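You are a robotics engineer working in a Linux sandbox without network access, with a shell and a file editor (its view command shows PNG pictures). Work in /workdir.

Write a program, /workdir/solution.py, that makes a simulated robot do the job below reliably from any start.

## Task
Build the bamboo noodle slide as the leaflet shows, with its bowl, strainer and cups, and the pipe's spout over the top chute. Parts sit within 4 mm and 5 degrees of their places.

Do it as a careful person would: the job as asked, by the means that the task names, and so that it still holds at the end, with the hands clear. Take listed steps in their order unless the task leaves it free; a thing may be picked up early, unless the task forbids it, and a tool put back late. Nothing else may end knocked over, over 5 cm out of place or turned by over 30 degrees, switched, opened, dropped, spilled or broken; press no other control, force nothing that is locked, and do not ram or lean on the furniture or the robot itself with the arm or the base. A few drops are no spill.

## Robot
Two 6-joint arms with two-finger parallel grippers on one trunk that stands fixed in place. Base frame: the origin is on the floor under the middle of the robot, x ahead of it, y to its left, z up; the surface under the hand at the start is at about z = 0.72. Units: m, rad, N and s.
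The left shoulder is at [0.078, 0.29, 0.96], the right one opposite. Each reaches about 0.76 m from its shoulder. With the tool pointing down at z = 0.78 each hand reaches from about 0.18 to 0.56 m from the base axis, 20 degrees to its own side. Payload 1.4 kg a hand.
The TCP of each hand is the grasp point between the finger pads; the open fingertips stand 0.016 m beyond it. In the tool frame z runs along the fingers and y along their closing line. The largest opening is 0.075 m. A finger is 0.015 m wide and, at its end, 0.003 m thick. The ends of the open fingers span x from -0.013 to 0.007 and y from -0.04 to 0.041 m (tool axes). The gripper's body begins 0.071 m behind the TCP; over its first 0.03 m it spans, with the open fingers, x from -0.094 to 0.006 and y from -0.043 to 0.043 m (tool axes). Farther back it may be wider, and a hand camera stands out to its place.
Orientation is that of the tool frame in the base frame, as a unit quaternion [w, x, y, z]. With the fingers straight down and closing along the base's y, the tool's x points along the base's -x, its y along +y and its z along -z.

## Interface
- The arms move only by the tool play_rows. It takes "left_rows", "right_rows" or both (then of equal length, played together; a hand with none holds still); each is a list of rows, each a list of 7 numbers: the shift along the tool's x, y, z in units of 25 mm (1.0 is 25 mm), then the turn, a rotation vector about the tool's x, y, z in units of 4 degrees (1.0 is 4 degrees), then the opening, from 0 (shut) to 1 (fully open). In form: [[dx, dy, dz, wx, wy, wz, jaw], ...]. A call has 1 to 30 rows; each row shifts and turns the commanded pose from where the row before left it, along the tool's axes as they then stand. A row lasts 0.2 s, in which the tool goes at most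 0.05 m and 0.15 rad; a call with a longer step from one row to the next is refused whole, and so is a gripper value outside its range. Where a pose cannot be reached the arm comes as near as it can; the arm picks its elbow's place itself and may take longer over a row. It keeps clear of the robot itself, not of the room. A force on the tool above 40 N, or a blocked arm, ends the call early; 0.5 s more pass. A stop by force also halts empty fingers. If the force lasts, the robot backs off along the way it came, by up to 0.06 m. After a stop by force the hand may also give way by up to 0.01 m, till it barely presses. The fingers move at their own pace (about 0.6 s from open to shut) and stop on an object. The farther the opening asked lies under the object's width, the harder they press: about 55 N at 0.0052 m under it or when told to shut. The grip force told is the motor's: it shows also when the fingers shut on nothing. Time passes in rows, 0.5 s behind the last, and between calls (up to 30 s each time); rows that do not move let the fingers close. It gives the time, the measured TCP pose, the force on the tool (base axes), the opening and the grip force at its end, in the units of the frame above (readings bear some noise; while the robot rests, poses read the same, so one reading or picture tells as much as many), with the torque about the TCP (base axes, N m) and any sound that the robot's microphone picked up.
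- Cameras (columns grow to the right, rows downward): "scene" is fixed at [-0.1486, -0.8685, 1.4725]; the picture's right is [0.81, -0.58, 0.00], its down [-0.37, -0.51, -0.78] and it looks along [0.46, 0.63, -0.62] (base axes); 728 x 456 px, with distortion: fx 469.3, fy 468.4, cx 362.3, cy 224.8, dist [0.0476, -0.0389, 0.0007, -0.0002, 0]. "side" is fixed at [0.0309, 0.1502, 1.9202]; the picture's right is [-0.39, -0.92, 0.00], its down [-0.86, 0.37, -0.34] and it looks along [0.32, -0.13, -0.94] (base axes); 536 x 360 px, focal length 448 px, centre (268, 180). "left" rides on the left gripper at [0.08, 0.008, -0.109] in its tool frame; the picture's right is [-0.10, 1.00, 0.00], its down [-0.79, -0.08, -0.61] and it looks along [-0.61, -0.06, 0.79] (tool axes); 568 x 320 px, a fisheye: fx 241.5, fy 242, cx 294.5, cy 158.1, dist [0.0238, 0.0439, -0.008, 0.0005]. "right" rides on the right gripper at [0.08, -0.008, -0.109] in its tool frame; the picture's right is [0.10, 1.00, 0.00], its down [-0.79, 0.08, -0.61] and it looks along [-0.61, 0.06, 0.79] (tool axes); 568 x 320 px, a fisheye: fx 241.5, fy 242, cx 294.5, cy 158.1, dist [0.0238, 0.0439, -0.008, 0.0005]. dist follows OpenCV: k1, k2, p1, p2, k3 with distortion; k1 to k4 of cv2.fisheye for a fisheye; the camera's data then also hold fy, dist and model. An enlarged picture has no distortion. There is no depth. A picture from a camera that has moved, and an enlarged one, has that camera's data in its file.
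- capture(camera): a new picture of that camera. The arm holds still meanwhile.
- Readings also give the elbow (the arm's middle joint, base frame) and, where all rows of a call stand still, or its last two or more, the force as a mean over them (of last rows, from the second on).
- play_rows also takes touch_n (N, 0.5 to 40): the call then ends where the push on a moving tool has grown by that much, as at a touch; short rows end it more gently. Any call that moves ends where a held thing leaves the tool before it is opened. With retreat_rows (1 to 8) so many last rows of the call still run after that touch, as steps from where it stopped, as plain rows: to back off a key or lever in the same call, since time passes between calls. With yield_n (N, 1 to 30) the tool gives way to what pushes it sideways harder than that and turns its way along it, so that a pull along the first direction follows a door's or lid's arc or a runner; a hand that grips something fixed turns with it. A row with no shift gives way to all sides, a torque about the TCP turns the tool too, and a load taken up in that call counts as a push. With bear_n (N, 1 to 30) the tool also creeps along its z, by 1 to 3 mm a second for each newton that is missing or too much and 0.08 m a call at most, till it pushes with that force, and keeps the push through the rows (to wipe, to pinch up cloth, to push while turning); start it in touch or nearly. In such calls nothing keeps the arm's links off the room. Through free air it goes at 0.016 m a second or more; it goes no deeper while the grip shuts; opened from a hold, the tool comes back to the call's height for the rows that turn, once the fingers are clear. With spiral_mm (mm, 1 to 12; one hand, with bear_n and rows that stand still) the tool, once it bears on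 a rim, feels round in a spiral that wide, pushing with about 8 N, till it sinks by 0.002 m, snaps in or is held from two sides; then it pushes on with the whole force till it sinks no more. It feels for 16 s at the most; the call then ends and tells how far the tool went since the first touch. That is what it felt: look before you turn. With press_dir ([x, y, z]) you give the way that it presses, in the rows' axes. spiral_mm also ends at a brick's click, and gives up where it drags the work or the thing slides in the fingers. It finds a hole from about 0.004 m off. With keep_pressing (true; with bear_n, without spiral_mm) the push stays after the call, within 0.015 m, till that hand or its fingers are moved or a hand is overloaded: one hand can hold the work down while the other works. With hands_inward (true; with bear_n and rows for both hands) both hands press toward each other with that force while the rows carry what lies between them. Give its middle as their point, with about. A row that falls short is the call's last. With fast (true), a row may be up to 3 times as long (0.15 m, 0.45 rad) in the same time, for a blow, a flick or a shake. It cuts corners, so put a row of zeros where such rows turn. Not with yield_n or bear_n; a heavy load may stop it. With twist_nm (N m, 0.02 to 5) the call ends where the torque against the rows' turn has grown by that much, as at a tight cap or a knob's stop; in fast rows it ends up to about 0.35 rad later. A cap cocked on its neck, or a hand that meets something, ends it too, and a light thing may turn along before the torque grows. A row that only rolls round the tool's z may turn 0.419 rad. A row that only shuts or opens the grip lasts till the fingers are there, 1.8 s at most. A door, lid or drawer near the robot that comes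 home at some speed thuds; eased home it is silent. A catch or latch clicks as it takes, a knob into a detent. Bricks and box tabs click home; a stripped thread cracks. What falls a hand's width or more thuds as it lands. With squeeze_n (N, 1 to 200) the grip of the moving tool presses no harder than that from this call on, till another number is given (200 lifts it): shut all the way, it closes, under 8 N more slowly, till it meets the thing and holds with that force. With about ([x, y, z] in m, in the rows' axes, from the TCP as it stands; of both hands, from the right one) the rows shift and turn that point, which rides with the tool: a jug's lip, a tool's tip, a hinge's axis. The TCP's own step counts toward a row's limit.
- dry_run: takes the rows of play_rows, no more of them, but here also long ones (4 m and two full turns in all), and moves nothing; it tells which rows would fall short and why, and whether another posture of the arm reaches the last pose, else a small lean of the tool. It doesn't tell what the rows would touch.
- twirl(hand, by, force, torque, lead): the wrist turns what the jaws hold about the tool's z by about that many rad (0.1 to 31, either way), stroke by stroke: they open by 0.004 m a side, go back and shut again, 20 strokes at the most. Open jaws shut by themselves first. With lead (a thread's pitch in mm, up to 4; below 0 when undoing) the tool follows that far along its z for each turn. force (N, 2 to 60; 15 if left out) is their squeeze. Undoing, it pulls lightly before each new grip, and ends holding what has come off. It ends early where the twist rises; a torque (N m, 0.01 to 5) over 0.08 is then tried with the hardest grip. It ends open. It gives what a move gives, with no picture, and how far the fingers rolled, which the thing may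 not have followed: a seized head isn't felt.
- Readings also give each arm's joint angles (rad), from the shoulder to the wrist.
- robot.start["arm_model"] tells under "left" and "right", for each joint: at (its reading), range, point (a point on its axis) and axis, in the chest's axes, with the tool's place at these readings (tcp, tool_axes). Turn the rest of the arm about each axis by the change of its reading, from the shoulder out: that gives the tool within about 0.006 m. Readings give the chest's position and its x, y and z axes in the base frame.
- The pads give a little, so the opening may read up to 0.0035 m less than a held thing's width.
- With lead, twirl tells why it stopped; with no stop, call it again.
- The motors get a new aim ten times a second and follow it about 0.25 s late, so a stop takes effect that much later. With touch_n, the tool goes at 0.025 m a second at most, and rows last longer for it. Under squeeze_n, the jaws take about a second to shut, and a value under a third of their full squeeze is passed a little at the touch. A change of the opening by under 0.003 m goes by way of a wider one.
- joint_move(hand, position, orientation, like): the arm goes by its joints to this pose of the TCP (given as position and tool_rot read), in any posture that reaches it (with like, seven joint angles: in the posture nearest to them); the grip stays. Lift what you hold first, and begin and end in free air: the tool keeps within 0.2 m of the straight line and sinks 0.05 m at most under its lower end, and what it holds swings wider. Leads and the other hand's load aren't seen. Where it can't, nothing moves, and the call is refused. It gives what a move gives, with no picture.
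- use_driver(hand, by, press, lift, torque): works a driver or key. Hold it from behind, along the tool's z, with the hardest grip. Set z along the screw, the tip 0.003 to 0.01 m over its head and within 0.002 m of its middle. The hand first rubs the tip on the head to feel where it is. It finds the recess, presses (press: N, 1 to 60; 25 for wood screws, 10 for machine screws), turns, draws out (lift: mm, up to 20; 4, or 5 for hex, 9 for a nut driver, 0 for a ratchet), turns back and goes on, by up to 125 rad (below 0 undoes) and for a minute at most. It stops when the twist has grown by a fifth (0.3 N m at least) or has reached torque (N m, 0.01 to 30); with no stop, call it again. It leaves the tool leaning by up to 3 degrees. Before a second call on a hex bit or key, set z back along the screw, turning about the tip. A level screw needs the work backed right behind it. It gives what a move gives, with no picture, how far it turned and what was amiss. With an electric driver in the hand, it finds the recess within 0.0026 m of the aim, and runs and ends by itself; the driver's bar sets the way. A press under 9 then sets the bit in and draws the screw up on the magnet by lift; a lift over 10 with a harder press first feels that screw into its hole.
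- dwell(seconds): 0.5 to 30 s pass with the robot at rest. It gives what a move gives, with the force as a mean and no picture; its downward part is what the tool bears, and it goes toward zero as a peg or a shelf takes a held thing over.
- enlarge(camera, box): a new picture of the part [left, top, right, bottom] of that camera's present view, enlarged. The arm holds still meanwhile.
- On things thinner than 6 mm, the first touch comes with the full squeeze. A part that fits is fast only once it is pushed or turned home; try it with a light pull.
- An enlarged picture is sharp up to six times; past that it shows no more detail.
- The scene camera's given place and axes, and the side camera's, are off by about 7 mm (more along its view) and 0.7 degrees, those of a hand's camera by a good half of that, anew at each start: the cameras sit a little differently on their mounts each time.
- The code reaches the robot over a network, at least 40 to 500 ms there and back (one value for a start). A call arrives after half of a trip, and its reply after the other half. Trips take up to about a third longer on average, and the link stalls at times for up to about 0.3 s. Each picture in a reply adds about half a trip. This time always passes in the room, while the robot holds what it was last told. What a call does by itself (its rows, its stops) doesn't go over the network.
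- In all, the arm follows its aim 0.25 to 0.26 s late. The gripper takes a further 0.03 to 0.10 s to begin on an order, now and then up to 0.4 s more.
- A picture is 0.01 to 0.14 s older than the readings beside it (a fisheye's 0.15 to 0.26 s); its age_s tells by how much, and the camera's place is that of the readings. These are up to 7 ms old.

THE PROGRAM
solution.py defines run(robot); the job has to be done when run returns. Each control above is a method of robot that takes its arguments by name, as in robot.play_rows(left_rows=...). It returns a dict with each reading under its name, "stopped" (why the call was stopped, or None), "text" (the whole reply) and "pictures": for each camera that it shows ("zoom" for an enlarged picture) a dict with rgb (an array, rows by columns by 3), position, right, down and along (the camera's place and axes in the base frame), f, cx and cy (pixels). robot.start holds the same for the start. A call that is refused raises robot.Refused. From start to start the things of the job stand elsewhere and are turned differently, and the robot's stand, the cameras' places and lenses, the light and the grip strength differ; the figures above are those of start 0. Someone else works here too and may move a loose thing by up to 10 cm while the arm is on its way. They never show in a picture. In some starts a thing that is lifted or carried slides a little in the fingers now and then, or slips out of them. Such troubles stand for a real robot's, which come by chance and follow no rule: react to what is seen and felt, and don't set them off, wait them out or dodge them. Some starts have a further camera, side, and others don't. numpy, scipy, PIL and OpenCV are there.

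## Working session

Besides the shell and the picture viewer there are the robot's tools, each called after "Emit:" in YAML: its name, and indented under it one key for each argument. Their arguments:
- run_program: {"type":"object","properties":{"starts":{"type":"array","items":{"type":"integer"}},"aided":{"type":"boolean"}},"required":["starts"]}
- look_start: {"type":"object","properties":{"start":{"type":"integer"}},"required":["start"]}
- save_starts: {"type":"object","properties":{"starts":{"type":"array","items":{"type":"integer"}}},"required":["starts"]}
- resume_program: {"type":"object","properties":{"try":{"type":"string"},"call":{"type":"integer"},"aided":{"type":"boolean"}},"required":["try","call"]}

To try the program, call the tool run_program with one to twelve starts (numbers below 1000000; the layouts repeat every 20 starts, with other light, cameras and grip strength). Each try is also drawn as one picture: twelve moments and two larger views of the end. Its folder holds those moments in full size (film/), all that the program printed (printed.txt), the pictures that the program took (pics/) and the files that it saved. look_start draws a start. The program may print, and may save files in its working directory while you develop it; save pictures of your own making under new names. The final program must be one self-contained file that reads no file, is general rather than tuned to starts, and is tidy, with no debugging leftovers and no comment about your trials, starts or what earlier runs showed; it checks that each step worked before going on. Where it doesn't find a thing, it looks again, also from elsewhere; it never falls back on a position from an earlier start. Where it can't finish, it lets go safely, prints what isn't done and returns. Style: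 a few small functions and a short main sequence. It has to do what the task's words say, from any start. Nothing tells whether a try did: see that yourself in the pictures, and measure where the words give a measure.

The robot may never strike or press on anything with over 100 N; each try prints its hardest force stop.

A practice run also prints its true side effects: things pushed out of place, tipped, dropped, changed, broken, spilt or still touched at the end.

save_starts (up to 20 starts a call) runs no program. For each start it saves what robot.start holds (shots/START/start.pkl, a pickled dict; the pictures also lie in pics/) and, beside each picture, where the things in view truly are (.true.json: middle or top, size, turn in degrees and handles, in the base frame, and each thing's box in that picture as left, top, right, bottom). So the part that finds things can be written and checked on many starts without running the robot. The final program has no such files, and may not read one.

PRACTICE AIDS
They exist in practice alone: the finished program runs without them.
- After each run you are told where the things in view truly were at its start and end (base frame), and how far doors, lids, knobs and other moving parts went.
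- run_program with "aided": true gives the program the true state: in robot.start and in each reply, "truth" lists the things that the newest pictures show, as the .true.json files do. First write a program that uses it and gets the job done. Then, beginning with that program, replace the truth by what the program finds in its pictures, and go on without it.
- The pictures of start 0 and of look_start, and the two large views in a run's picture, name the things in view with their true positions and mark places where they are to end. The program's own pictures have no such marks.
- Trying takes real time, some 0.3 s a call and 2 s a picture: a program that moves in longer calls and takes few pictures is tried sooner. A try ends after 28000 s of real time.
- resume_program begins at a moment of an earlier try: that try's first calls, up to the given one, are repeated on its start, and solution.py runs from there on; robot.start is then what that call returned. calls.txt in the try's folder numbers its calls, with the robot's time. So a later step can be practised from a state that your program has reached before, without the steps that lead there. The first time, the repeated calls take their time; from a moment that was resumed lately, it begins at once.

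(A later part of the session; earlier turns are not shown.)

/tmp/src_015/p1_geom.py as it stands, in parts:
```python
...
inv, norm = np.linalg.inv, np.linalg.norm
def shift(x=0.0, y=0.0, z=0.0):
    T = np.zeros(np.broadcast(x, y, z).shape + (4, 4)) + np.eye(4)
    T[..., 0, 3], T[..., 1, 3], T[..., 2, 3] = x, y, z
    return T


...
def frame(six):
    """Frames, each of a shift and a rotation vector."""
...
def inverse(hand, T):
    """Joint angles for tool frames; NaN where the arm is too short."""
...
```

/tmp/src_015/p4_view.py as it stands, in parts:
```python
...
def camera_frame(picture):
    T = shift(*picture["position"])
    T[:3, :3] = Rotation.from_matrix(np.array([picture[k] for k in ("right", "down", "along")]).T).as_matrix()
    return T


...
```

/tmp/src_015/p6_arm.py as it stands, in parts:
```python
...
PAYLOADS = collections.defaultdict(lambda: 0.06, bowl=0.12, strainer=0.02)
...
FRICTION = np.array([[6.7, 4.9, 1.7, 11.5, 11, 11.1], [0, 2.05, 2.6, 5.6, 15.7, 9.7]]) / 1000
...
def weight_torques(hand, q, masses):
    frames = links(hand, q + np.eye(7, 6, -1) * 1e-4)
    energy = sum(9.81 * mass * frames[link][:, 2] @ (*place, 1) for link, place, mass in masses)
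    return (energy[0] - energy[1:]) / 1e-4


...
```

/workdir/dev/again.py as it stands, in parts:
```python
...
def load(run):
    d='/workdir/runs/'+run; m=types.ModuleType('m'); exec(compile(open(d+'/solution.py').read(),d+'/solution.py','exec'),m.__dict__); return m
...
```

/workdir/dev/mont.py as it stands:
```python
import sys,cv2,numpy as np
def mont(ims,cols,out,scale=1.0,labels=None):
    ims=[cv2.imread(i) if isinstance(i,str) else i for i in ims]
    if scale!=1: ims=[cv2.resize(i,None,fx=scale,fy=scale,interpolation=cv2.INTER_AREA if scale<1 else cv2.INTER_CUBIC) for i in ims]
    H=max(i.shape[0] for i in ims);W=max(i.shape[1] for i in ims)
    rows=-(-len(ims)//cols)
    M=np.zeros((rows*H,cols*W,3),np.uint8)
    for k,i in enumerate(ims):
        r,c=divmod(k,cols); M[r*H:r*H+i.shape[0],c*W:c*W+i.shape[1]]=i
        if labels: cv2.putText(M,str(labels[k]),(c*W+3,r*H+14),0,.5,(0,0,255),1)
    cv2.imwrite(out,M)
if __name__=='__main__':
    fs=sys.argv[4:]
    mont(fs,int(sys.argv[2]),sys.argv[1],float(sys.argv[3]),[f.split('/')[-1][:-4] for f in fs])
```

```bash
cd /workdir/runs; grep -v " see " 015_start29/notes.txt | awk '$1>=136 && $1<=260'; echo; grep -v " see " 015_start29/notes.txt | awk '$1>=395 && $1<=465'
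```

```text
136 264s move red right 2.06 [-3.9 -2.4 37.9 | -37.8 134.4 14.2] True
142 280s at grasp [-0.8 0.4 0.3 | 0.1 0.1 0.1]
143 281s gap 0.0222
145 284s in hand red 7 0.527 0.527
145 284s slid [-1.4 -0.5 -0.6 | -0.1 0.2 -0.2]
148 293s in hand red 7 0.523 0.523
148 293s slid [-0.1 -0.5 0.1 | 0.2 0.2 -1.1]
151 296s ran up red [-1.1 3.2 29.8 | 0.5 0.4 0.0]
153 299s ran up red [-2.0 1.3 26.4 | 0.3 0.2 -0.0]
155 303s ran up red [-2.9 2.0 27.0 | 0.5 0.3 -0.0]
157 306s ran up red [-1.9 0.9 24.3 | 0.2 0.2 -0.0]
158 310s lowered red [-9.6 8.1 16.3 | 1.8 1.9 0.0] [-2.  -2.2  6.7]
160 317s stirred red [-13.1 10.6 17.8 | 2.4 2.6 0.0] [1.2 0.4 5.2]
162 317s seen down red [-11.9 10.2 16.8 | 2.3 2.8 -0.0]
164 319s in hand red 6 0.55 0.55
164 319s slid [-0.0 0.1 0.1 | -0.0 0.0 0.0]
167 323s ran up red [-3.1 1.4 30.8 | 0.4 0.4 0.0]
169 326s ran up red [-3.3 2.6 27.7 | 0.5 0.5 -0.0]
171 330s ran up red [-2.9 2.2 26.0 | 0.5 0.4 0.0]
173 333s ran up red [-2.0 0.7 25.4 | 0.4 0.3 0.0]
174 336s lowered red [-9.5 8.1 16.9 | 2.0 1.9 0.0] [-1.7 -0.9  6.1]
176 344s stirred red [-14.4 11.7 18.5 | 2.8 2.9 0.0] [2.4 1.9 6.1]
178 344s seen down red [-13.0 11.2 16.8 | 2.5 3.0 -0.0]
180 346s in hand red 7 0.52 0.52
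180 346s slid [-0.0 0.1 0.1 | 0.0 -0.1 -0.2]
183 350s ran up red [-4.2 1.4 31.2 | 0.4 0.2 0.0]
185 353s ran up red [-2.5 1.4 27.0 | 0.4 0.4 0.0]
187 356s ran up red [-2.8 2.0 27.7 | 0.5 0.4 -0.0]
189 359s ran up red [-2.6 1.4 26.4 | 0.4 0.2 -0.0]
190 363s lowered red [-10.4 9.4 17.0 | 2.1 2.0 0.0] [-1.5 -0.2  6. ]
192 370s stirred red [-12.6 10.8 17.3 | 2.5 2.6 0.0] [1.3 0.1 5.3]
194 370s seen down red [-11.8 10.1 16.7 | 2.2 2.6 0.0]
196 373s in hand red 6 0.543 0.543
196 373s slid [0.0 0.1 -0.1 | -0.1 -0.3 -0.2]
199 376s ran up red [-2.9 2.1 30.4 | 0.5 0.1 -0.0]
201 379s ran up red [-2.7 1.9 27.5 | 0.5 0.3 -0.0]
203 383s ran up red [-1.9 2.4 26.4 | 0.4 0.3 0.0]
205 386s ran up red [-2.6 1.6 25.1 | 0.4 0.3 -0.0]
207 390s ran up red [-3.3 1.9 27.8 | 0.6 0.3 0.0]
209 393s ran up red [-1.8 1.1 25.4 | 0.2 0.1 0.0]
210 396s lowered red [-9.7 9.3 16.1 | 2.0 1.8 0.0] [-0.4 -0.7  6.2]
212 404s stirred red [-13.1 11.7 17.9 | 2.6 2.7 -0.0] [0.9 0.3 4.8]
214 404s seen down red [-12.5 11.5 16.7 | 2.4 3.0 0.0]
215 406s SETBACK the red does not go into its seat
219 415s in hand red 8 0.501 0.514
219 415s slid [1.8 0.1 -3.1 | 1.3 -2.0 1.4]
222 421s set red [-1.8 -3.3 1.9 | -0.4 0.2 0.0] [ 0.2 -0.6  3.5]
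225 424s released red [-1.3 -1.2 1.8 | -0.2 0.6 0.0]
229 424s move red left 1.73 [0.4 0.4 41.9 | 60.1 -154.5 7.9] True
236 445s at grasp [0.3 -0.5 0.3 | -0.1 0.0 -0.1]
237 446s gap 0.0226
239 448s in hand red 7 0.507 0.536
239 448s slid [-2.4 1.5 2.9 | -1.2 0.5 0.7]
241 452s in hand red 3 0.61 0.61
241 452s slid [0.0 0.1 0.1 | 0.4 -0.1 0.2]
244 455s ran up red [-1.3 -0.5 27.1 | -0.2 -0.1 0.0]
245 459s lowered red [-0.2 1.8 -0.3 | 0.3 -0.4 0.0] [-0.3 -0.8  3. ]
246 459s seen down red [0.4 -0.3 -1.0 | -0.4 -1.4 -0.0]
249 463s released red [-1.0 -0.8 0.6 | -0.1 0.4 0.0]
253 463s move red right 1.73 [-0.2 -0.3 39.5 | -139.4 -80.5 -37.2] True
260 483s at grasp [0.1 0.7 -0.0 | -0.0 -0.2 -0.0]

395 706s move yellow right 1.77 [-2.9 2.1 89.4 | 44.5 133.4 -16.4] True
401 724s at grasp [0.5 0.6 -0.0 | -0.1 0.1 -0.3]
402 725s gap 0.0226
404 727s in hand yellow 1 0.68 0.68
404 727s slid [0.3 0.4 -0.2 | 0.5 -0.0 -0.6]
406 733s in hand yellow 5 0.56 0.56
406 733s slid [0.1 0.0 -0.1 | 0.2 0.1 -0.3]
410 737s ran up yellow [-2.5 2.5 27.3 | 0.6 0.3 -0.0]
412 740s ran up yellow [-1.5 2.4 25.7 | 0.3 0.2 0.0]
414 744s ran up yellow [-1.6 0.6 23.4 | 0.1 0.1 0.0]
415 747s lowered yellow [-5.3 6.8 14.5 | 1.4 0.9 0.0] [0.4 0.6 8.9]
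417 754s stirred yellow [-5.4 6.9 6.1 | 1.5 1.1 0.0] [-3.4 -2.8  1.1]
419 754s seen down yellow [-0.1 -0.0 5.0 | -3.1 -1.3 -0.0]
421 757s in hand yellow 6 0.551 0.551
421 757s slid [-0.3 0.5 -0.1 | -0.0 0.5 -0.0]
425 760s ran up yellow [-2.0 0.6 27.0 | 0.3 0.2 -0.0]
427 764s ran up yellow [-1.6 2.1 24.3 | 0.2 0.3 0.0]
429 767s ran up yellow [-2.1 1.2 24.4 | 0.3 0.3 -0.0]
430 771s lowered yellow [-5.4 5.7 16.1 | 1.2 1.0 0.0] [-1.7 -1.6  8. ]
432 778s stirred yellow [-7.4 8.3 8.1 | 1.7 1.4 0.0] [0.8 0.7 2. ]
434 778s seen down yellow [0.3 -0.1 5.6 | -3.4 -2.5 -0.0]
436 781s in hand yellow 3 0.608 0.608
436 781s slid [-0.5 0.5 -0.0 | 0.1 -0.0 -0.3]
439 784s ran up yellow [-3.1 0.7 26.8 | -0.4 0.1 -0.0]
441 787s ran up yellow [-1.5 1.9 23.9 | 0.4 0.1 -0.0]
443 791s ran up yellow [-2.4 2.0 24.8 | 0.3 0.5 0.0]
445 794s ran up yellow [-2.3 2.1 25.2 | 0.4 0.5 -0.0]
447 798s ran up yellow [-1.1 1.6 24.4 | 0.2 0.1 -0.0]
448 801s lowered yellow [-10.1 13.3 16.0 | 2.6 1.9 0.0] [-0.7 -0.3  4.8]
450 808s stirred yellow [-14.6 18.4 17.1 | 3.7 2.9 0.0] [0.2 0.9 4.6]
452 808s seen down yellow [-13.8 17.6 17.1 | 3.6 3.1 -0.0]
454 811s in hand yellow 4 0.587 0.587
454 811s slid [-0.3 0.0 0.3 | 0.0 -1.0 0.4]
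457 814s ran up yellow [-1.3 0.4 27.8 | -0.1 -0.5 -0.0]
458 818s lowered yellow [-3.2 3.4 14.0 | 0.3 -0.2 0.0] [-4.4 -2.3  7.8]
460 825s stirred yellow [-8.9 8.3 9.7 | 2.0 1.8 0.0] [-4.1 -2.8  1.6]
462 825s seen down yellow [0.0 0.2 8.3 | -3.2 -2.6 -0.0]
463 828s SETBACK the yellow does not go into its seat
```

```bash
cd /workdir/dev; cat t28.py t33.py; cat ../src/p5_belief.py
```

```text
from sv import *
L=pickle.load(open(sys.argv[1]+'/log.pkl','rb')); h=sys.argv[2]; name=sys.argv[5] if len(sys.argv)>5 else None
for i in range(int(sys.argv[3]),int(sys.argv[4])+1):
    n,k,r=L[i]
    if isinstance(r,str): print(i,n,'REFUSED',r[:200]); continue
    s='%d %s %s'%(i,n,k.get('camera',len(k.get(h+'_rows',[]))))
    if h+'_finger_gap' in r: s+=' t%.0f gap %.1f grip %.0f F %s q %s'%(r['time'],r[h+'_finger_gap']*1e3,r[h+'_grip_force'],r[h+'_contact_force'],np.delete(r[h+'_joint angles'],2))
    if name and 'truth' in r: s+=' '+' '.join('%s y%.0f t%.0f'%(t['centre'],t['yaw'],t['tilt']) for t in (r['truth']['things'] if isinstance(r['truth'],dict) else r['truth']) if name in t['name'] and (len(sys.argv)<7 or eval(sys.argv[6])))
    print(s, r.get('stopped') or '', *[f'{a}={r[a]}' for a in r if 'sound' in a or 'heard' in a])
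"""run hand a b name: commanded vs read joints per call"""
from again import *
m=load(sys.argv[1]); r=Replay('/workdir/runs/'+sys.argv[1],9999); h=sys.argv[2]; a,b=int(sys.argv[3]),int(sys.argv[4])
from scipy.spatial.transform import Rotation as R
def pose(p,q): T=m.shift(*p); T[:3,:3]=R.from_quat(np.roll(q,-1)).as_matrix(); return T
C=pose(r.start[h+'_position'],r.start[h+'_tool_rot']); prev=None
for i,(n,k,x) in enumerate(r.log):
    if i>b: break
    if isinstance(x,str): continue
    if n=='joint_move' and k['hand']==h: C=pose(k['position'],k['orientation'])
    if n=='play_rows' and h+'_rows' in k:
        for row in k[h+'_rows']: C=C@m.frame(np.array(row[:6])*m.ROW_UNITS)
        if i>=a:
            q=np.delete(x[h+'_joint angles'],2); c=m.inverse(h,C)
            tr=[t for t in truth(r,i) if sys.argv[5] in t['name'] and np.linalg.norm(np.array(t['centre'])-x[h+'_position'])<.14]
            print(i,len(k[h+'_rows']),'q',q,'dq',((q-prev)*1e3).round().astype(int) if prev is not None else '','lead',((c-q)*1e3).round().astype(int),'F',x[h+'_contact_force'],x[h+'_position'],*[(t['centre'],t['tilt']) for t in tr])
        prev=np.delete(x[h+'_joint angles'],2)
# ---------------------------------------------------------------- what is known, and how well

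def spread_of(across, up, tilt, yaw):
    """Standard deviations of a frame, from mm and degrees."""
    return np.r_[np.array([across, across, up]) / 1000, np.radians([tilt, tilt, yaw])]


class Belief:
    """One Kalman filter over all that is unsure: the arms' errors, the cameras and the things."""

    def __init__(self):
        self.x, self.P = np.zeros(0), np.zeros((0, 0))

    def add(self, spread):
        self.x, self.P = np.r_[self.x, np.zeros(6)], block_diag(self.P, np.diag(np.square(spread)))
        return slice(len(self.x) - 6, len(self.x))

    def loosen(self, slot, spread, keep=1.0):
        self.x[slot] *= keep
        self.P[slot] *= keep
        self.P[:, slot] *= keep
        self.P[slot, slot] += np.diag(np.square(spread))

    def between(self, a, b, point=np.zeros(3)):
        """The frame of b, moved to one of its points, as seen from a; and its slopes by the state."""
        states = self.x + np.eye(len(self.x) + 1, len(self.x), -1) * 1e-5
        T = inv(a.at(states)) @ b.at(states) @ shift(*point)
        return T[0], unframe(inv(T[0]) @ T[1:]).T / 1e-5

    def absorb(self, J, H, h):
        gain = self.P @ J.T @ inv(np.eye(6) + H @ J @ self.P @ J.T)
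        self.x = self.x + gain @ h
        self.P = self.P - gain @ H @ J @ self.P
        self.P = (self.P + self.P.T) / 2


class Thing:
    """A camera or a part, whose frame is estimated: at rest in the room, or riding on a carrier (an arm's tool or the base)."""

    def __init__(self, belief, kind, pose=None, spread=None, carrier=None):
        self.belief, self.kind, self.mesh = belief, kind, MESHES.get(kind)
        self.slot, self.lost, self.anchor, self.carrier = belief.add(np.zeros(6)), pose is None, None, None
        if pose is not None:
            self.put(pose, spread, carrier)

    def put(self, pose, spread, carrier=None):
        """The spread is about the tool's point if an arm carries the thing, and else about the thing's own origin."""
        local = inv(carrier.pose) @ pose if carrier else pose
        self.carrier, self.anchor = carrier, np.eye(4) if isinstance(carrier, Arm) else shift(*local[:3, 3])
        self.offset = inv(self.anchor) @ local
        self.belief.loosen(self.slot, spread, keep=0)

    def loosen(self, spread):
        self.belief.loosen(self.slot, spread)

    def at(self, x):
        local = self.anchor @ frame(x[..., self.slot]) @ self.offset
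        return self.carrier.at(x) @ local if self.carrier else local

    @property
    def pose(self):
        return self.at(self.belief.x)
```

```bash
cd /workdir/dev; export OMP_NUM_THREADS=1; python t33.py 015_start29 right 146 176 "red" | cut -c1-260;  python t33.py 015_start29 right 404 432 "yellow" | cut -c1-260
```

```text
146 30 q [ 0.693  0.805  1.22   0.258  1.538 -0.023] dq [1033   53 -419   24  484  694] lead [  7  22 -21   6  24  21] F [-7.7, -6.6, -1.0] [0.5263, 0.0931, 0.8997] ([0.527, 0.093, 0.889], 8)
147 7 q [0.77  0.965 1.187 0.26  1.587 0.037] dq [ 77 160 -33   2  49  60] lead [  1  23 -16   6  10  10] F [-6.5, -7.0, 0.5] [0.4928, 0.1184, 0.8172] ([0.494, 0.115, 0.806], 0)
149 11 q [0.759 0.986 1.203 0.209 1.583 0.047] dq [-11  21  16 -51  -4  10] lead [ -2  20  20 -25  -4   5] F [-1.0, -0.5, 2.3] [0.4991, 0.1166, 0.8064] ([0.499, 0.114, 0.796], 1)
152 13 q [0.764 0.991 1.204 0.204 1.585 0.049] dq [ 5  5  1 -5  2  2] lead [ -2  24  16 -21  -3   2] F [-0.4, 0.5, 1.3] [0.497, 0.1179, 0.803] ([0.498, 0.115, 0.792], 1)
154 13 q [0.764 0.991 1.206 0.201 1.585 0.047] dq [ 0  0  2 -3  0 -2] lead [ -2  23  17 -22  -5   2] F [-0.2, -0.1, 2.2] [0.4974, 0.1186, 0.8036] ([0.498, 0.116, 0.793], 1)
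156 13 q [0.763 0.993 1.208 0.199 1.581 0.047] dq [-1  2  2 -2 -4  0] lead [ -2  20  18 -22  -2   1] F [-1.2, -2.2, 2.3] [0.4964, 0.1179, 0.8012] ([0.497, 0.115, 0.79], 1)
158 13 q [0.764 1.023 1.211 0.127 1.581 0.047] dq [  1  30   3 -72   0   0] lead [ -1  46  23 -21  -3  -1] F [-2.0, -2.2, 6.7] [0.5027, 0.1248, 0.7927] ([0.504, 0.122, 0.783], 3)
159 24 q [0.766 1.025 1.21  0.112 1.581 0.051] dq [  2   2  -1 -15   0   4] lead [ 1 18  2 -3  3  4] F [-2.5, -2.5, 2.2] [0.5044, 0.1276, 0.7943] ([0.506, 0.124, 0.783], 4)
160 7 q [0.766 1.026 1.21  0.112 1.581 0.049] dq [ 0  1  0  0  0 -2] lead [ 0 38 32 35  0  2] F [1.2, 0.4, 5.2] [0.5036, 0.1276, 0.7931] ([0.506, 0.124, 0.783], 4)
163 8 q [0.764 0.991 1.183 0.159 1.581 0.051] dq [ -2 -35 -27  47   0   2] lead [  2 -39 -10   6  -3  -2] F [0.0, -1.0, -3.3] [0.5071, 0.1294, 0.8169] ([0.509, 0.126, 0.804], 4)
165 12 q [0.764 0.984 1.199 0.213 1.587 0.049] dq [ 0 -7 16 54  6 -2] lead [  0  27  14 -21   0   1] F [-0.1, 0.9, 2.4] [0.4973, 0.1191, 0.8075] ([0.498, 0.116, 0.797], 1)
168 13 q [0.764 0.991 1.199 0.204 1.587 0.049] dq [ 0  7  0 -9  0  0] lead [ -1  23  23 -24  -1   1] F [0.7, 1.2, 1.9] [0.4979, 0.1186, 0.8043] ([0.499, 0.116, 0.794], 1)
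170 13 q [0.764 0.995 1.206 0.201 1.588 0.051] dq [ 0  4  7 -3  1  2] lead [ -1  19  16 -21  -3   0] F [-1.7, -2.5, 1.0] [0.4968, 0.1183, 0.8016] ([0.498, 0.115, 0.791], 1)
172 13 q [0.766 0.99  1.211 0.197 1.588 0.049] dq [ 2 -5  5 -4  0 -2] lead [ -3  25  13 -16  -3   2] F [0.6, 0.6, 1.9] [0.4964, 0.1181, 0.8019] ([0.497, 0.115, 0.791], 1)
174 14 q [0.766 1.021 1.215 0.124 1.59  0.051] dq [  0  31   4 -73   2   2] lead [ -1  47  24 -23  -4  -1] F [-1.7, -0.9, 6.1] [0.5025, 0.1248, 0.7927] ([0.504, 0.122, 0.783], 3)
175 24 q [0.768 1.028 1.206 0.108 1.587 0.052] dq [  2   7  -9 -16  -3   1] lead [ 0 16  3  4  1  4] F [-3.1, -3.2, 0.9] [0.5051, 0.1288, 0.7942] ([0.507, 0.125, 0.783], 4)
176 7 q [0.768 1.028 1.208 0.106 1.587 0.051] dq [ 0  0  2 -2  0 -1] lead [ 0 38 32 43  0  1] F [2.4, 1.9, 6.1] [0.5047, 0.1282, 0.7932] ([0.507, 0.125, 0.783], 4)
405 25 q [0.628 0.894 1.086 0.429 1.567 0.035] dq [ 548  461 -792  200 -416 -497] lead [  2  23 -11 -17  -8 -10] F [-4.7, -2.6, 1.0] [0.5464, 0.0556, 0.8752] ([0.55, 0.053, 0.838], 1)
407 11 q [0.621 0.909 1.131 0.38  1.569 0.044] dq [ -7  15  45 -49   2   9] lead [ -1  21  15 -17  -3   1] F [-0.3, -0.1, 2.3] [0.5463, 0.0505, 0.8559] ([0.548, 0.05, 0.819], 1)
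411 13 q [0.62  0.911 1.131 0.384 1.573 0.052] dq [-1  2  0  4  4  8] lead [ -1  20  20 -25  -3   1] F [-1.4, -0.7, 1.6] [0.5458, 0.0497, 0.8536] ([0.547, 0.049, 0.817], 0)
413 13 q [0.621 0.911 1.136 0.379 1.573 0.052] dq [ 1  0  5 -5  0  0] lead [ -1  21  17 -20  -4   0] F [-1.2, 0.1, 2.7] [0.5449, 0.05, 0.852] ([0.546, 0.049, 0.815], 0)
415 13 q [0.623 0.927 1.161 0.316 1.578 0.052] dq [  2  16  25 -63   5   0] lead [ -2  43  30 -40  -8  -1] F [0.4, 0.6, 8.9] [0.5492, 0.0529, 0.8427] ([0.55, 0.051, 0.807], 2)
416 24 q [0.625 0.92  1.183 0.29  1.578 0.052] dq [  2  -7  22 -26   0   0] lead [  0  28 -16 -13  -5   4] F [-8.2, -4.5, 2.2] [0.5486, 0.0537, 0.842] ([0.549, 0.05, 0.805], 3)
417 5 q [0.623 0.935 1.183 0.286 1.576 0.052] dq [-2 15  0 -4 -2  0] lead [ 2 32 -5 29  2  0] F [-3.4, -2.8, 1.1] [0.5478, 0.0525, 0.8326] ([0.606, -0.067, 0.791], 0) ([0.548, 0.049, 0.796], 4)
420 11 q [0.623 0.901 1.114 0.382 1.576 0.052] dq [  0 -34 -69  96   0   0] lead [  0 -45  -8   1  -2   0] F [0.3, -1.0, -3.0] [0.5502, 0.0538, 0.8662] ([0.55, 0.051, 0.827], 4)
422 11 q [0.628 0.841 1.309 0.183 1.588 0.04 ] dq [   5  -60  195 -199   12  -12] lead [ -1  20  12 -19  -3   2] F [-2.0, -1.6, 1.9] [0.5445, 0.0506, 0.8542] ([0.546, 0.049, 0.818], 0)
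426 13 q [0.627 0.848 1.309 0.176 1.59  0.044] dq [-1  7  0 -7  2  4] lead [ -1  18  17 -21  -2   0] F [-1.1, -0.6, 1.9] [0.5457, 0.0499, 0.8508] ([0.547, 0.049, 0.814], 0)
428 13 q [0.628 0.845 1.316 0.173 1.592 0.044] dq [ 1 -3  7 -3  2  0] lead [ -1  21  11 -19  -4  -1] F [0.3, 0.1, 2.8] [0.5445, 0.05, 0.8504] ([0.546, 0.049, 0.814], 0)
430 13 q [0.63  0.864 1.332 0.119 1.593 0.044] dq [  2  19  16 -54   1   0] lead [ -3  49  30 -53  -5  -1] F [-1.7, -1.6, 8.0] [0.5473, 0.0526, 0.8412] ([0.548, 0.051, 0.806], 1)
431 24 q [0.63  0.867 1.34  0.089 1.592 0.044] dq [  0   3   8 -30  -1   0] lead [  2  22  -7 -14   1   2] F [-5.0, -3.7, 2.7] [0.5491, 0.0549, 0.841] ([0.549, 0.051, 0.805], 4)
432 6 q [0.63  0.881 1.34  0.086 1.592 0.044] dq [ 0 14  0 -3  0  0] lead [ 0 29 20 30  0  0] F [0.8, 0.7, 2.0] [0.5482, 0.0546, 0.8325] ([0.549, 0.05, 0.797], 5)
```

```bash
cd /workdir/dev; cat > t43.py <<'E'
"""run-up residuals (joint space) and lowering outcomes of a batch -> /tmp/ru.pkl"""
from again import *
import glob,re,os
from scipy.spatial.transform import Rotation as R
out=[]
for d in sorted(glob.glob('/workdir/runs/'+sys.argv[1]+'_*')):
    run=os.path.basename(d); m=load(run); L=pickle.load(open(d+'/log.pkl','rb')); st=L[0][2]
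    def pose(p,q): T=m.shift(*p); T[:3,:3]=R.from_quat(np.roll(q,-1)).as_matrix(); return T
    C={h:pose(st[h+'_position'],st[h+'_tool_rot']) for h in m.SIDE}; mount={h:m.inv(C[h])@m.camera_frame(st['pictures'][h]) for h in C}; calls={}
    for i,(n,k,x) in enumerate(L):
        if isinstance(x,str): continue
        if n=='joint_move': C[k['hand']]=pose(k['position'],k['orientation'])
        if n=='play_rows':
            h='left' if 'left_rows' in k else 'right'; cs=[m.inverse(h,C[h])]
            for row in k[h+'_rows']: C[h]=C[h]@m.frame(np.array(row[:6])*m.ROW_UNITS); cs.append(m.inverse(h,C[h]))
            q=np.delete(x[h+'_joint angles'],2)
            if i+1<len(L) and L[i+1][0]=='capture' and L[i+1][1]['camera']==h: q=m.inverse(h,m.camera_frame(L[i+1][2]['pictures'][h])@m.inv(mount[h]))
            calls[i]=dict(h=h,q=q,cs=np.array(cs),F=x[h+'_contact_force'])
    mv=None
    for line in open(d+'/notes.txt'):
        w=line.split()
        if not w[0].isdigit(): continue
        i=int(w[0])
        if w[2]=='move': mv=i; grasp=np.array(re.findall(r'-?\d+\.\d',line.split('[')[1]),float)
        if w[2] in('ran','lowered','stirred','seen'):
            j=max(c for c in calls if c<=i); v=np.array(re.findall(r'-?\d+\.\d',line.split('[')[1].split(']')[0]),float)
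            out.append(dict(run=run,move=mv,what=w[2],kind=w[4] if w[2] in('ran','seen') else w[3],i=j,mis=v,grasp=grasp,**calls[j]))
pickle.dump(out,open('/tmp/ru%s.pkl'%sys.argv[1],'wb')); print(len(out))
E
export OMP_NUM_THREADS=1; python t43.py 015
cat > t44.py <<'E'
from again import *
import collections
m=load('015_start20'); D=pickle.load(open('/tmp/ru015.pkl','rb')); G=collections.defaultdict(list)
for d in D:
    if d['what']!='ran': continue
    q,cs=d['q'],d['cs']; sense=np.sign(cs[-2]-cs[-5]); idle=abs(cs[-1]-cs[-2])>.003
    own=m.weight_torques(d['h'],q,m.MASSES); load_=m.weight_torques(d['h'],q,[(5,(0,0,.01),m.PAYLOADS[d['kind']])])
    lead=sense*(m.FRICTION[0]+m.FRICTION[1]*abs(own))-m.SOFTNESS*(.032*own+load_)
    e=(q-(cs[-2]-lead))*1e3; d.update(e=e,sense=sense,idle=idle); G[d['run'],d['h']].append(d)
for k,v in G.items():
    E=np.array([d['e']*d['sense'] for d in v]); S=np.array([d['sense'] for d in v])
    print(k,len(v),'overshoot mean',E.mean(0).round(1),'sd',E.std(0).round(1),'sense',S.mean(0).round(1))
W=[];B=[]
for k,v in G.items():
    mu=np.mean([d['e']*d['sense'] for d in v],0)
    for mv in set(d['move'] for d in v):
        E=np.array([d['e']*d['sense'] for d in v if d['move']==mv])
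        if len(E)>2: W+=list((E-E.mean(0))*np.sqrt(len(E)/(len(E)-1))); B.append(E.mean(0)-mu)
print('white',np.std(W,0),'seat',np.std(B,0))
E
python t44.py
```

```text
805
('015_start20', 'right') 13 overshoot mean [-1.2  1.3  4.8  9.  -4.7 -0.4] sd [0.9 3.3 5.1 3.2 2.7 3. ] sense [-1.  1.  1. -1. -1. -1.]
('015_start20', 'left') 11 overshoot mean [-2.1  3.6 -3.4 -0.2 -2.3 -0.6] sd [1.4 3.4 4.4 4.7 1.4 1.9] sense [-1.  1.  1. -1. -1. -1.]
('015_start21', 'left') 13 overshoot mean [-2.7 -1.1 13.8  9.3 -2.1  0.6] sd [ 1.8  4.  10.9  6.8  2.6  2.6] sense [-1.   0.8  1.  -1.  -1.  -1. ]
('015_start21', 'right') 37 overshoot mean [-3.1  4.4 -5.7  0.1 -1.2 -2.5] sd [1.6 4.8 6.7 4.3 2.5 2.7] sense [-1.   0.9  1.  -1.  -1.  -1. ]
('015_start26', 'right') 20 overshoot mean [-1.1  4.4 -5.7 -4.7  0.5  1.9] sd [1.  4.8 8.4 8.7 3.8 3.3] sense [-1.   0.9  1.  -1.  -1.  -1. ]
('015_start26', 'left') 6 overshoot mean [-1.9  3.5  6.   0.4 -7.7  1.4] sd [0.8 2.8 7.8 4.5 2.8 1.9] sense [-1.  0.  1. -1. -1. -1.]
('015_start27', 'left') 4 overshoot mean [-1.5  0.6  3.4  3.4 -5.1 -0.4] sd [0.4 2.2 3.7 2.9 1.6 1.5] sense [-1.  1.  1. -1. -1. -1.]
('015_start27', 'right') 19 overshoot mean [-3.1  0.2  3.3 -1.6 -1.5 -2.6] sd [1.  4.2 7.3 5.8 4.2 2.1] sense [-1.   0.5  1.  -1.  -1.  -1. ]
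('015_start28', 'left') 11 overshoot mean [-2.7  5.1 -1.1  3.   0.4 -1.8] sd [2.  3.9 4.9 4.1 2.7 2.6] sense [-1.  1.  1. -1. -1. -1.]
('015_start28', 'right') 17 overshoot mean [-2.3  1.1  0.7 -0.8 -4.8 -0.6] sd [1.2 3.7 6.1 6.2 2.2 2.3] sense [-1.   0.9  1.  -1.  -1.  -1. ]
('015_start29', 'left') 19 overshoot mean [-1.8 -0.1 17.1 13.4 -6.9 -1.4] sd [ 2.   7.8 10.1  5.4  4.3  2.3] sense [-1.   0.6  1.  -1.  -1.  -1. ]
('015_start29', 'right') 57 overshoot mean [-0.5  1.8 -5.2  4.1 -0.5  1.1] sd [1.4 2.8 4.5 4.2 2.4 2.2] sense [-1.  1.  1. -1. -1. -1.]
('015_start36', 'left') 18 overshoot mean [-1.   0.9  7.   0.6 -1.7  1.3] sd [1.5 3.5 6.8 4.4 3.4 2.5] sense [-1.   0.8  1.  -1.  -1.  -1. ]
('015_start36', 'right') 8 overshoot mean [-3.2 -0.3 -1.3 -0.2 -4.9 -0.8] sd [1.3 3.1 5.6 7.  2.3 1.5] sense [-1.  1.  1. -1. -1. -1.]
('015_start38', 'left') 24 overshoot mean [-1.9  0.6 13.   8.2 -3.8 -3.7] sd [1.2 4.7 7.6 5.9 1.9 2.2] sense [-1.   0.8  1.  -1.  -1.  -1. ]
('015_start38', 'right') 29 overshoot mean [-2.7  2.8 -0.9  0.9 -2.4 -3.4] sd [1.7 3.7 6.8 6.2 3.  2.9] sense [-1.  1.  1. -1. -1. -1.]
('015_start43', 'left') 5 overshoot mean [-2.8 -2.1 11.5 10.2 -5.5 -0.8] sd [1.6 1.8 6.5 5.3 1.  1.5] sense [-1.  1.  1. -1. -1. -1.]
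('015_start43', 'right') 13 overshoot mean [-2.2  0.5 -0.9 -0.3 -4.8 -0.6] sd [1.1 3.4 3.4 5.4 3.  2. ] sense [-1.   0.4  1.  -1.  -1.  -1. ]
('015_start54', 'left') 11 overshoot mean [-2.7 -3.   8.6  3.8 -1.7 -4.4] sd [0.7 3.9 6.4 5.5 2.2 2.4] sense [-1.   0.8  1.  -1.  -1.  -1. ]
('015_start54', 'right') 28 overshoot mean [-1.1  1.  -1.   7.1 -2.9  0.6] sd [ 1.4  2.5  5.9 11.2  3.4  3. ] sense [-1.   0.9  0.5 -1.  -1.  -1. ]
white [1.1312 2.7465 4.5022 4.0493 1.7997 2.0457] seat [1.1777 3.4585 5.2141 4.4521 2.6879 1.5838]
```

```bash
cd /workdir/dev; cat >> t44.py <<'E'
for k in [('015_start29','left'),('015_start21','left'),('015_start20','left'),('015_start26','right')]:
    print(k)
    for d in G[k]:
        own=m.weight_torques(d['h'],d['q'],m.MASSES)
        print(d['i'],d['kind'][:4],d['q'].round(2),'own',own[1:4].round(1),'e',d['e'].round().astype(int),'lead',((d['cs'][-1]-d['q'])*1e3).round().astype(int)[1:4],'run',((d['cs'][-2]-d['cs'][-8])*1e3).round().astype(int)[1:4],d['idle'][1:4]*1,d['mis'][:3])
E
python t44.py | tail -n +22
```

```text
('015_start29', 'left')
40 cup [ 0.36  0.72  1.61  0.72  1.67 -1.48] own [10.   4.9  0.1] e [  0  -5  16 -15   0  -3] lead [24 -6  2] run [ 14  11 -25] [0 0 0] [-1.8 -2.6 13.4]
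44 cup [ 0.36  0.73  1.6   0.73  1.67 -1.49] own [10.1  4.9  0.1] e [-1 -4 10 -9  1  0] lead [22  1 -4] run [ 14  13 -25] [0 0 0] [-0.8 -1.4 11.6]
46 cup [ 0.36  0.73  1.6   0.73  1.67 -1.48] own [10.1  4.9  0.1] e [ 0 -5  9 -9  3  1] lead [24  1 -4] run [ 14  13 -25] [0 0 0] [-0.9 -0.6 12.6]
70 cup [ 0.22  0.91  1.25  0.63  1.57 -0.09] own [11.8  5.6  0.5] e [ 4  5  5 -7  9  2] lead [ 16   7 -10] run [ 11  13 -24] [0 0 0] [ 0.5 -2.6 10.5]
73 cup [ 0.22  0.9   1.27  0.61  1.57 -0.1 ] own [11.7  5.6  0.5] e [ 3 -1  5 -7  7  1] lead [ 22   7 -10] run [ 15  12 -24] [0 0 0] [-0.3  0.1 12.1]
242 red [ 0.6   0.86  1.35  0.86  1.85 -1.57] own [11.1  5.1  0.1] e [  2  -6  17 -17   6  -1] lead [26 -6  4] run [ 12  13 -24] [0 0 0] [-1.3 -0.5 27.1]
308 chut [ 0.64  0.87  1.09  0.95  1.61 -1.01] own [11.7  5.6  0.3] e [  1  -5  17 -15   0   2] lead [26 -5 -1] run [ 15  24 -28] [0 0 0] [-2.4 -1.5 19.4]
312 chut [ 0.64  0.86  1.12  0.91  1.62 -1.01] own [11.6  5.6  0.3] e [  2  -6  21 -20   2   5] lead [26 -9  4] run [ 15  22 -28] [0 0 0] [-0.4 -2.  15.6]
576 yell [0.5  0.64 1.63 0.05 1.6  0.01] own [10.7  6.   1.2] e [ 2 -5  4 -9  6  4] lead [ 23   8 -18] run [ 13  13 -26] [0 0 0] [-1.9  0.3 28.3]
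603 chut [ 0.51  0.82  1.09  0.54  1.32 -0.52] own [12.1  6.3  1. ] e [  4  -5  27 -17  10   1] lead [ 25 -14  -8] run [ 16  28 -30] [0 0 0] [ 3.5  0.8 15.8]
607 chut [ 0.51  0.82  1.09  0.53  1.32 -0.52] own [12.1  6.3  1. ] e [  4  -7  22 -14  13   3] lead [ 27  -9 -12] run [ 16  27 -30] [0 0 0] [ 2.9  0.7 14.4]
611 chut [ 0.51  0.83  1.09  0.54  1.32 -0.52] own [12.1  6.3  1. ] e [  5  -2  19 -10  12  -1] lead [ 22  -6 -15] run [ 16  27 -30] [0 0 0] [ 3.1  1.5 12.4]
615 chut [ 0.51  0.83  1.09  0.53  1.32 -0.52] own [12.1  6.3  1. ] e [  4  -3  24 -14  14   3] lead [ 24 -11 -11] run [ 16  27 -30] [0 0 0] [ 3.1  1.5 11.7]
619 chut [ 0.51  0.83  1.09  0.53  1.32 -0.52] own [12.1  6.3  1. ] e [  4  -4  19 -16  13   2] lead [ 25  -7 -10] run [ 16  27 -30] [0 0 0] [ 1.7  0.7 14.5]
674 blue [0.31 0.75 1.26 0.33 1.68 0.1 ] own [11.8  6.4  1.1] e [ 2 -2  3 -6  7  4] lead [ 22  10 -22] run [ 15  21 -27] [0 0 0] [-0.5 -0.4 26.7]
728 chut [ 0.25  0.86  0.91  0.71  0.85 -1.36] own [12.3  6.3  1. ] e [  0 -17  33 -22   8   2] lead [-23 -20  -4] run [-15  40 -35] [0 0 0] [-2.  -0.8 20. ]
732 chut [ 0.25  0.85  0.94  0.69  0.84 -1.38] own [12.3  6.3  1. ] e [ -2 -19  41 -24   6   0] lead [-20 -28  -1] run [-15  37 -34] [0 0 0] [-2.1 -2.3 17.5]
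734 chut [ 0.25  0.86  0.93  0.7   0.85 -1.38] own [12.3  6.3  1. ] e [  0 -13  25 -18   8   4] lead [-26 -13  -7] run [-15  37 -34] [0 0 0] [-1.7 -0.6 18.5]
808 pipe [-0.09  1.02  0.81  1.    0.79  1.89] own [12.6  5.8  0.5] e [-1 -4  8 -5  4 -3] lead [ -5   4 -13] run [-16  32 -32] [1 0 0] [-1.1  1.7 27.7]
('015_start21', 'left')
53 cup [0.31 0.83 1.48 0.84 1.22 1.46] own [10.5  4.7 -0. ] e [ 4  1  3 -6  5  2] lead [19  7 -5] run [ 14  11 -23] [0 0 0] [ 1.8 -1.6 19.9]
57 cup [0.32 0.84 1.49 0.81 1.24 1.47] own [10.6  4.7 -0. ] e [ 5  0  1 -2  5  5] lead [ 19  10 -10] run [ 15  13 -23] [0 0 0] [ 0.7 -0.  11.9]
80 cup [0.63 0.77 1.63 0.24 2.27 0.94] own [10.8  5.3  0.7] e [  3  -1   5 -11  -1  -3] lead [ 20   6 -10] run [ 17  13 -23] [0 0 0] [ 2.4 -1.  15.7]
83 cup [0.62 0.78 1.64 0.21 2.28 0.93] own [10.8  5.2  0.7] e [  4   0  11 -18   4  -1] lead [19  0 -3] run [ 17  13 -23] [0 0 0] [ 0.7 -0.5 11.7]
238 chut [ 0.71  0.88  1.07  0.85  1.25 -0.84] own [11.9  5.8  0.5] e [ 0 -5 10  0  5 -2] lead [ 26   2 -18] run [ 15  24 -28] [0 0 0] [-0.7 -0.5 21.9]
451 yell [0.73 0.79 1.32 0.32 1.69 0.21] own [11.8  6.2  1. ] e [ 3 -2  5 -4  0 -2] lead [ 22   7 -22] run [ 11  16 -26] [0 0 0] [-1.2 -1.6 26.1]
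476 chut [ 0.67  0.96  0.9   0.46  1.24 -0.23] own [12.9  6.5  1.2] e [  4  -7  29 -11   5  -1] lead [ -2 -15 -16] run [-16  30 -31] [1 0 0] [ 3.6  1.8 17.2]
480 chut [ 0.67  0.96  0.92  0.44  1.24 -0.23] own [12.9  6.5  1.2] e [  2  -9  37 -23  -1   1] lead [ 31 -24  -4] run [ 16  29 -30] [0 0 0] [ 2.6  2.  12.4]
484 chut [ 0.67  0.96  0.91  0.45  1.24 -0.23] own [13.   6.5  1.1] e [  2  -5  22 -11   0   1] lead [ 27  -9 -16] run [ 16  29 -30] [0 0 0] [ 2.6  2.7 14.2]
488 chut [ 0.68  0.97  0.91  0.45  1.24 -0.23] own [13.   6.5  1.2] e [  5  -4  19 -13   5   1] lead [ 25  -6 -15] run [ 16  29 -30] [0 0 0] [ 1.1  3.  14.5]
492 chut [ 0.67  0.97  0.91  0.45  1.24 -0.23] own [13.   6.5  1.1] e [  2   0  24 -16   0   0] lead [ 22 -11 -12] run [ 16  29 -30] [0 0 0] [ 2.4  2.  10.8]
581 chut [ 0.58  0.7   1.3   0.24  1.42 -1.24] own [11.7  6.6  1.3] e [ 0  4  5 -3  0 -4] lead [ 16   8 -28] run [ 15  22 -28] [0 0 0] [ 0.2 -1.4 18. ]
657 pipe [ 0.22  0.77  1.11  0.64  0.86 -0.74] own [11.7  6.2  0.9] e [-1  1  8 -4  1 -6] lead [ 20   4 -19] run [ 11  29 -31] [0 0 0] [-1.3 -0.2 24. ]
('015_start20', 'left')
88 cup [0.37 0.92 1.27 1.06 1.26 1.2 ] own [11.1  4.8 -0.2] e [  3  -4   6 -10   2   0] lead [24  5  0] run [ 13  13 -22] [0 0 0] [ 1.2  0.6 15.7]
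212 chut [ 0.82  0.7   1.36  0.72  1.32 -0.69] own [10.8  5.7  0.5] e [ 0  5 -9  5  2  0] lead [ 15  21 -24] run [ 15  18 -27] [0 0 0] [ 2.4  1.4 22.4]
216 chut [ 0.82  0.69  1.38  0.7   1.31 -0.7 ] own [10.8  5.7  0.5] e [ 2  5 -6  3  2  0] lead [ 15  18 -21] run [ 15  18 -27] [0 0 0] [ 1.1  0.3 19.1]
226 chut [ 0.82  0.67  1.42  0.67  1.3  -0.7 ] own [10.6  5.7  0.5] e [ 3  5  0  0  1 -2] lead [ 14  12 -18] run [ 15  18 -27] [0 0 0] [ 1.3 -0.3 20.7]
238 chut [ 0.81  0.65  1.45  0.63  1.29 -0.69] own [10.5  5.7  0.6] e [ 4  1 -3 -2  3  6] lead [ 18  15 -17] run [ 15  18 -27] [0 0 0] [ 2.7  0.3 22.8]
242 chut [ 0.81  0.65  1.46  0.62  1.28 -0.7 ] own [10.5  5.7  0.6] e [ 4  2 -6  2  1  0] lead [ 16  18 -21] run [ 15  17 -27] [0 0 0] [ 2.1 -0.5 20. ]
252 chut [ 0.8   0.64  1.49  0.6   1.28 -0.7 ] own [10.4  5.7  0.6] e [ 2  9 -5  3  1 -1] lead [ 10  17 -23] run [ 15  17 -27] [0 0 0] [ 1.2  1.  19.6]
288 chut [ 0.81  0.7   1.42  0.57  1.19 -0.65] own [10.9  5.8  0.7] e [ 4  2  0 -4  5  1] lead [ 18  12 -16] run [ 11  17 -26] [0 0 0] [ 2.   1.1 22.8]
292 chut [ 0.8   0.71  1.43  0.56  1.19 -0.65] own [10.9  5.8  0.6] e [ 1  2  1 -5  1  2] lead [ 17  11 -15] run [ 15  16 -26] [0 0 0] [ 0.2  0.1 17.9]
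367 chut [ 0.82  0.85  1.07  0.49  1.52 -0.19] own [12.3  6.4  1.1] e [  0   6 -10   6   1  -1] lead [ 15  23 -32] run [ 16  25 -29] [0 0 0] [-0.4 -2.1 22.5]
371 chut [ 0.82  0.85  1.08  0.48  1.52 -0.19] own [12.3  6.4  1.1] e [ 1  8 -5  2  5  1] lead [ 13  18 -28] run [ 16  24 -28] [0 0 0] [ 0.   0.9 16. ]
('015_start26', 'right')
66 cup [0.73 1.08 1.03 1.06 1.11 1.68] own [12.1  5.1 -0. ] e [ 1  4  1  5 -2  1] lead [ 18  11 -16] run [ 12  11 -21] [0 0 0] [ 0.8 -0.8 16.1]
117 bowl [ 0.47  0.74  1.59  0.95  1.66 -0.04] own [ 9.7  4.3 -0.4] e [ 0  2 -7  1 -7  3] lead [14 16 -7] run [ 15  11 -24] [0 0 0] [-1.7  0.4 16.5]
121 bowl [ 0.47  0.75  1.61  0.93  1.66 -0.04] own [ 9.7  4.3 -0.4] e [ 0  1  3 -6 -7  2] lead [15  6  1] run [ 15  11 -24] [0 0 0] [-1.1  1.6 12. ]
123 bowl [ 0.48  0.75  1.6   0.93  1.66 -0.05] own [ 9.7  4.3 -0.4] e [ 3  4 -7  2 -6 -2] lead [12 16 -8] run [ 15  13 -24] [0 0 0] [-2.1  1.3 12.6]
125 bowl [ 0.47  0.75  1.61  0.93  1.66 -0.04] own [ 9.6  4.3 -0.4] e [ 1  4  2 -3 -8  0] lead [12  7 -2] run [ 15  13 -24] [0 0 0] [-1.  -0.2 11. ]
147 stra [ 0.25  0.75  1.46  1.01  1.5  -0.69] own [10.1  4.7 -0.2] e [  2  -4   9 -11   2   1] lead [24  3 -1] run [ 12  13 -25] [0 0 0] [-1.5  0.2 17.1]
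173 red [0.52 0.9  1.4  0.92 1.05 1.57] own [10.9  4.7 -0.1] e [ 1  4 -8  7 -2 -3] lead [ 15  19 -19] run [ 15  13 -22] [0 0 0] [-0.9 -1.6 29.9]
199 red [0.75 0.59 1.88 0.64 2.32 1.35] own [8.8 4.4 0. ] e [ 0 -3  5 -6  2 -4] lead [19  5 -6] run [ 18  11 -26] [0 0 0] [ 0.8 -0.7 27.7]
250 yell [0.08 0.95 1.18 1.1  0.96 1.62] own [11.4  5.  -0.1] e [ 1  5 -8  8  1 -7] lead [ 15  19 -19] run [ 11  13 -24] [0 0 0] [-5.1  1.6 22.7]
254 yell [0.09 0.95 1.15 1.14 1.01 1.64] own [11.4  5.  -0.1] e [  1   8 -13  13   0  -4] lead [ 13  24 -24] run [ 15  14 -24] [0 0 0] [-1.5 -1.3 22.6]
266 yell [0.08 0.97 1.11 1.19 0.98 1.61] own [11.5  5.  -0.2] e [  2   5 -10  10   4  -5] lead [ 15  21 -21] run [ 11  15 -24] [0 0 0] [-1.4  0.2 27.3]
278 yell [0.08 0.92 1.2  1.1  0.98 1.68] own [11.3  5.  -0.1] e [  1   8 -16  17   0  -6] lead [ 13  27 -28] run [ 15  13 -24] [0 0 0] [-1.7  0.8 25.7]
290 yell [0.09 0.93 1.19 1.11 0.98 1.67] own [11.3  5.  -0.1] e [  2  15 -21  19   0  -6] lead [  6  32 -30] run [ 15  13 -24] [0 0 0] [-3.1 -0.7 23. ]
294 yell [0.09 0.93 1.21 1.09 0.99 1.68] own [11.3  5.  -0.1] e [ 2 12 -8 10  2 -5] lead [  8  19 -21] run [ 15  13 -24] [0 0 0] [-0.4 -3.7 19.2]
296 yell [0.08 0.93 1.19 1.11 0.99 1.68] own [11.3  5.  -0.1] e [  1  14 -25  23   1  -6] lead [  7  36 -35] run [ 15  13 -24] [0 0 0] [-0.3 -0.7 23. ]
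333 yell [0.36 0.81 1.28 0.81 1.76 0.47] own [11.2  5.5  0.3] e [ 3  1 -6  5  4 -1] lead [ 19  18 -20] run [ 11  17 -26] [0 0 0] [-1.2  0.2 27.7]
357 yell [0.68 0.73 1.3  0.98 1.98 1.01] own [10.7  5.4  0.2] e [ 2  3 -4  3  6 -1] lead [ 16  15 -17] run [ 11  20 -27] [0 0 0] [ 0.6  0.3 26.1]
414 blue [0.77 0.91 0.96 0.72 2.07 0.57] own [12.4  6.1  0.8] e [-1  2  0 -1  0  0] lead [ 19  13 -21] run [ 11  29 -30] [0 0 0] [ 2.3  0.4 24.9]
418 blue [0.78 0.92 0.95 0.72 2.07 0.59] own [12.4  6.1  0.8] e [-1  2  2 -2 -1  0] lead [ 19  11 -20] run [ 16  28 -30] [0 0 0] [-0.4  0.1 21.4]
447 blue [ 0.46  0.8   1.02  0.94  1.5  -0.15] own [11.5  5.9  0.5] e [ 2  0 -3  0  2  4] lead [ -8  15 -18] run [-15  32 -32] [1 0 0] [-0.6  1.8 29.2]
```

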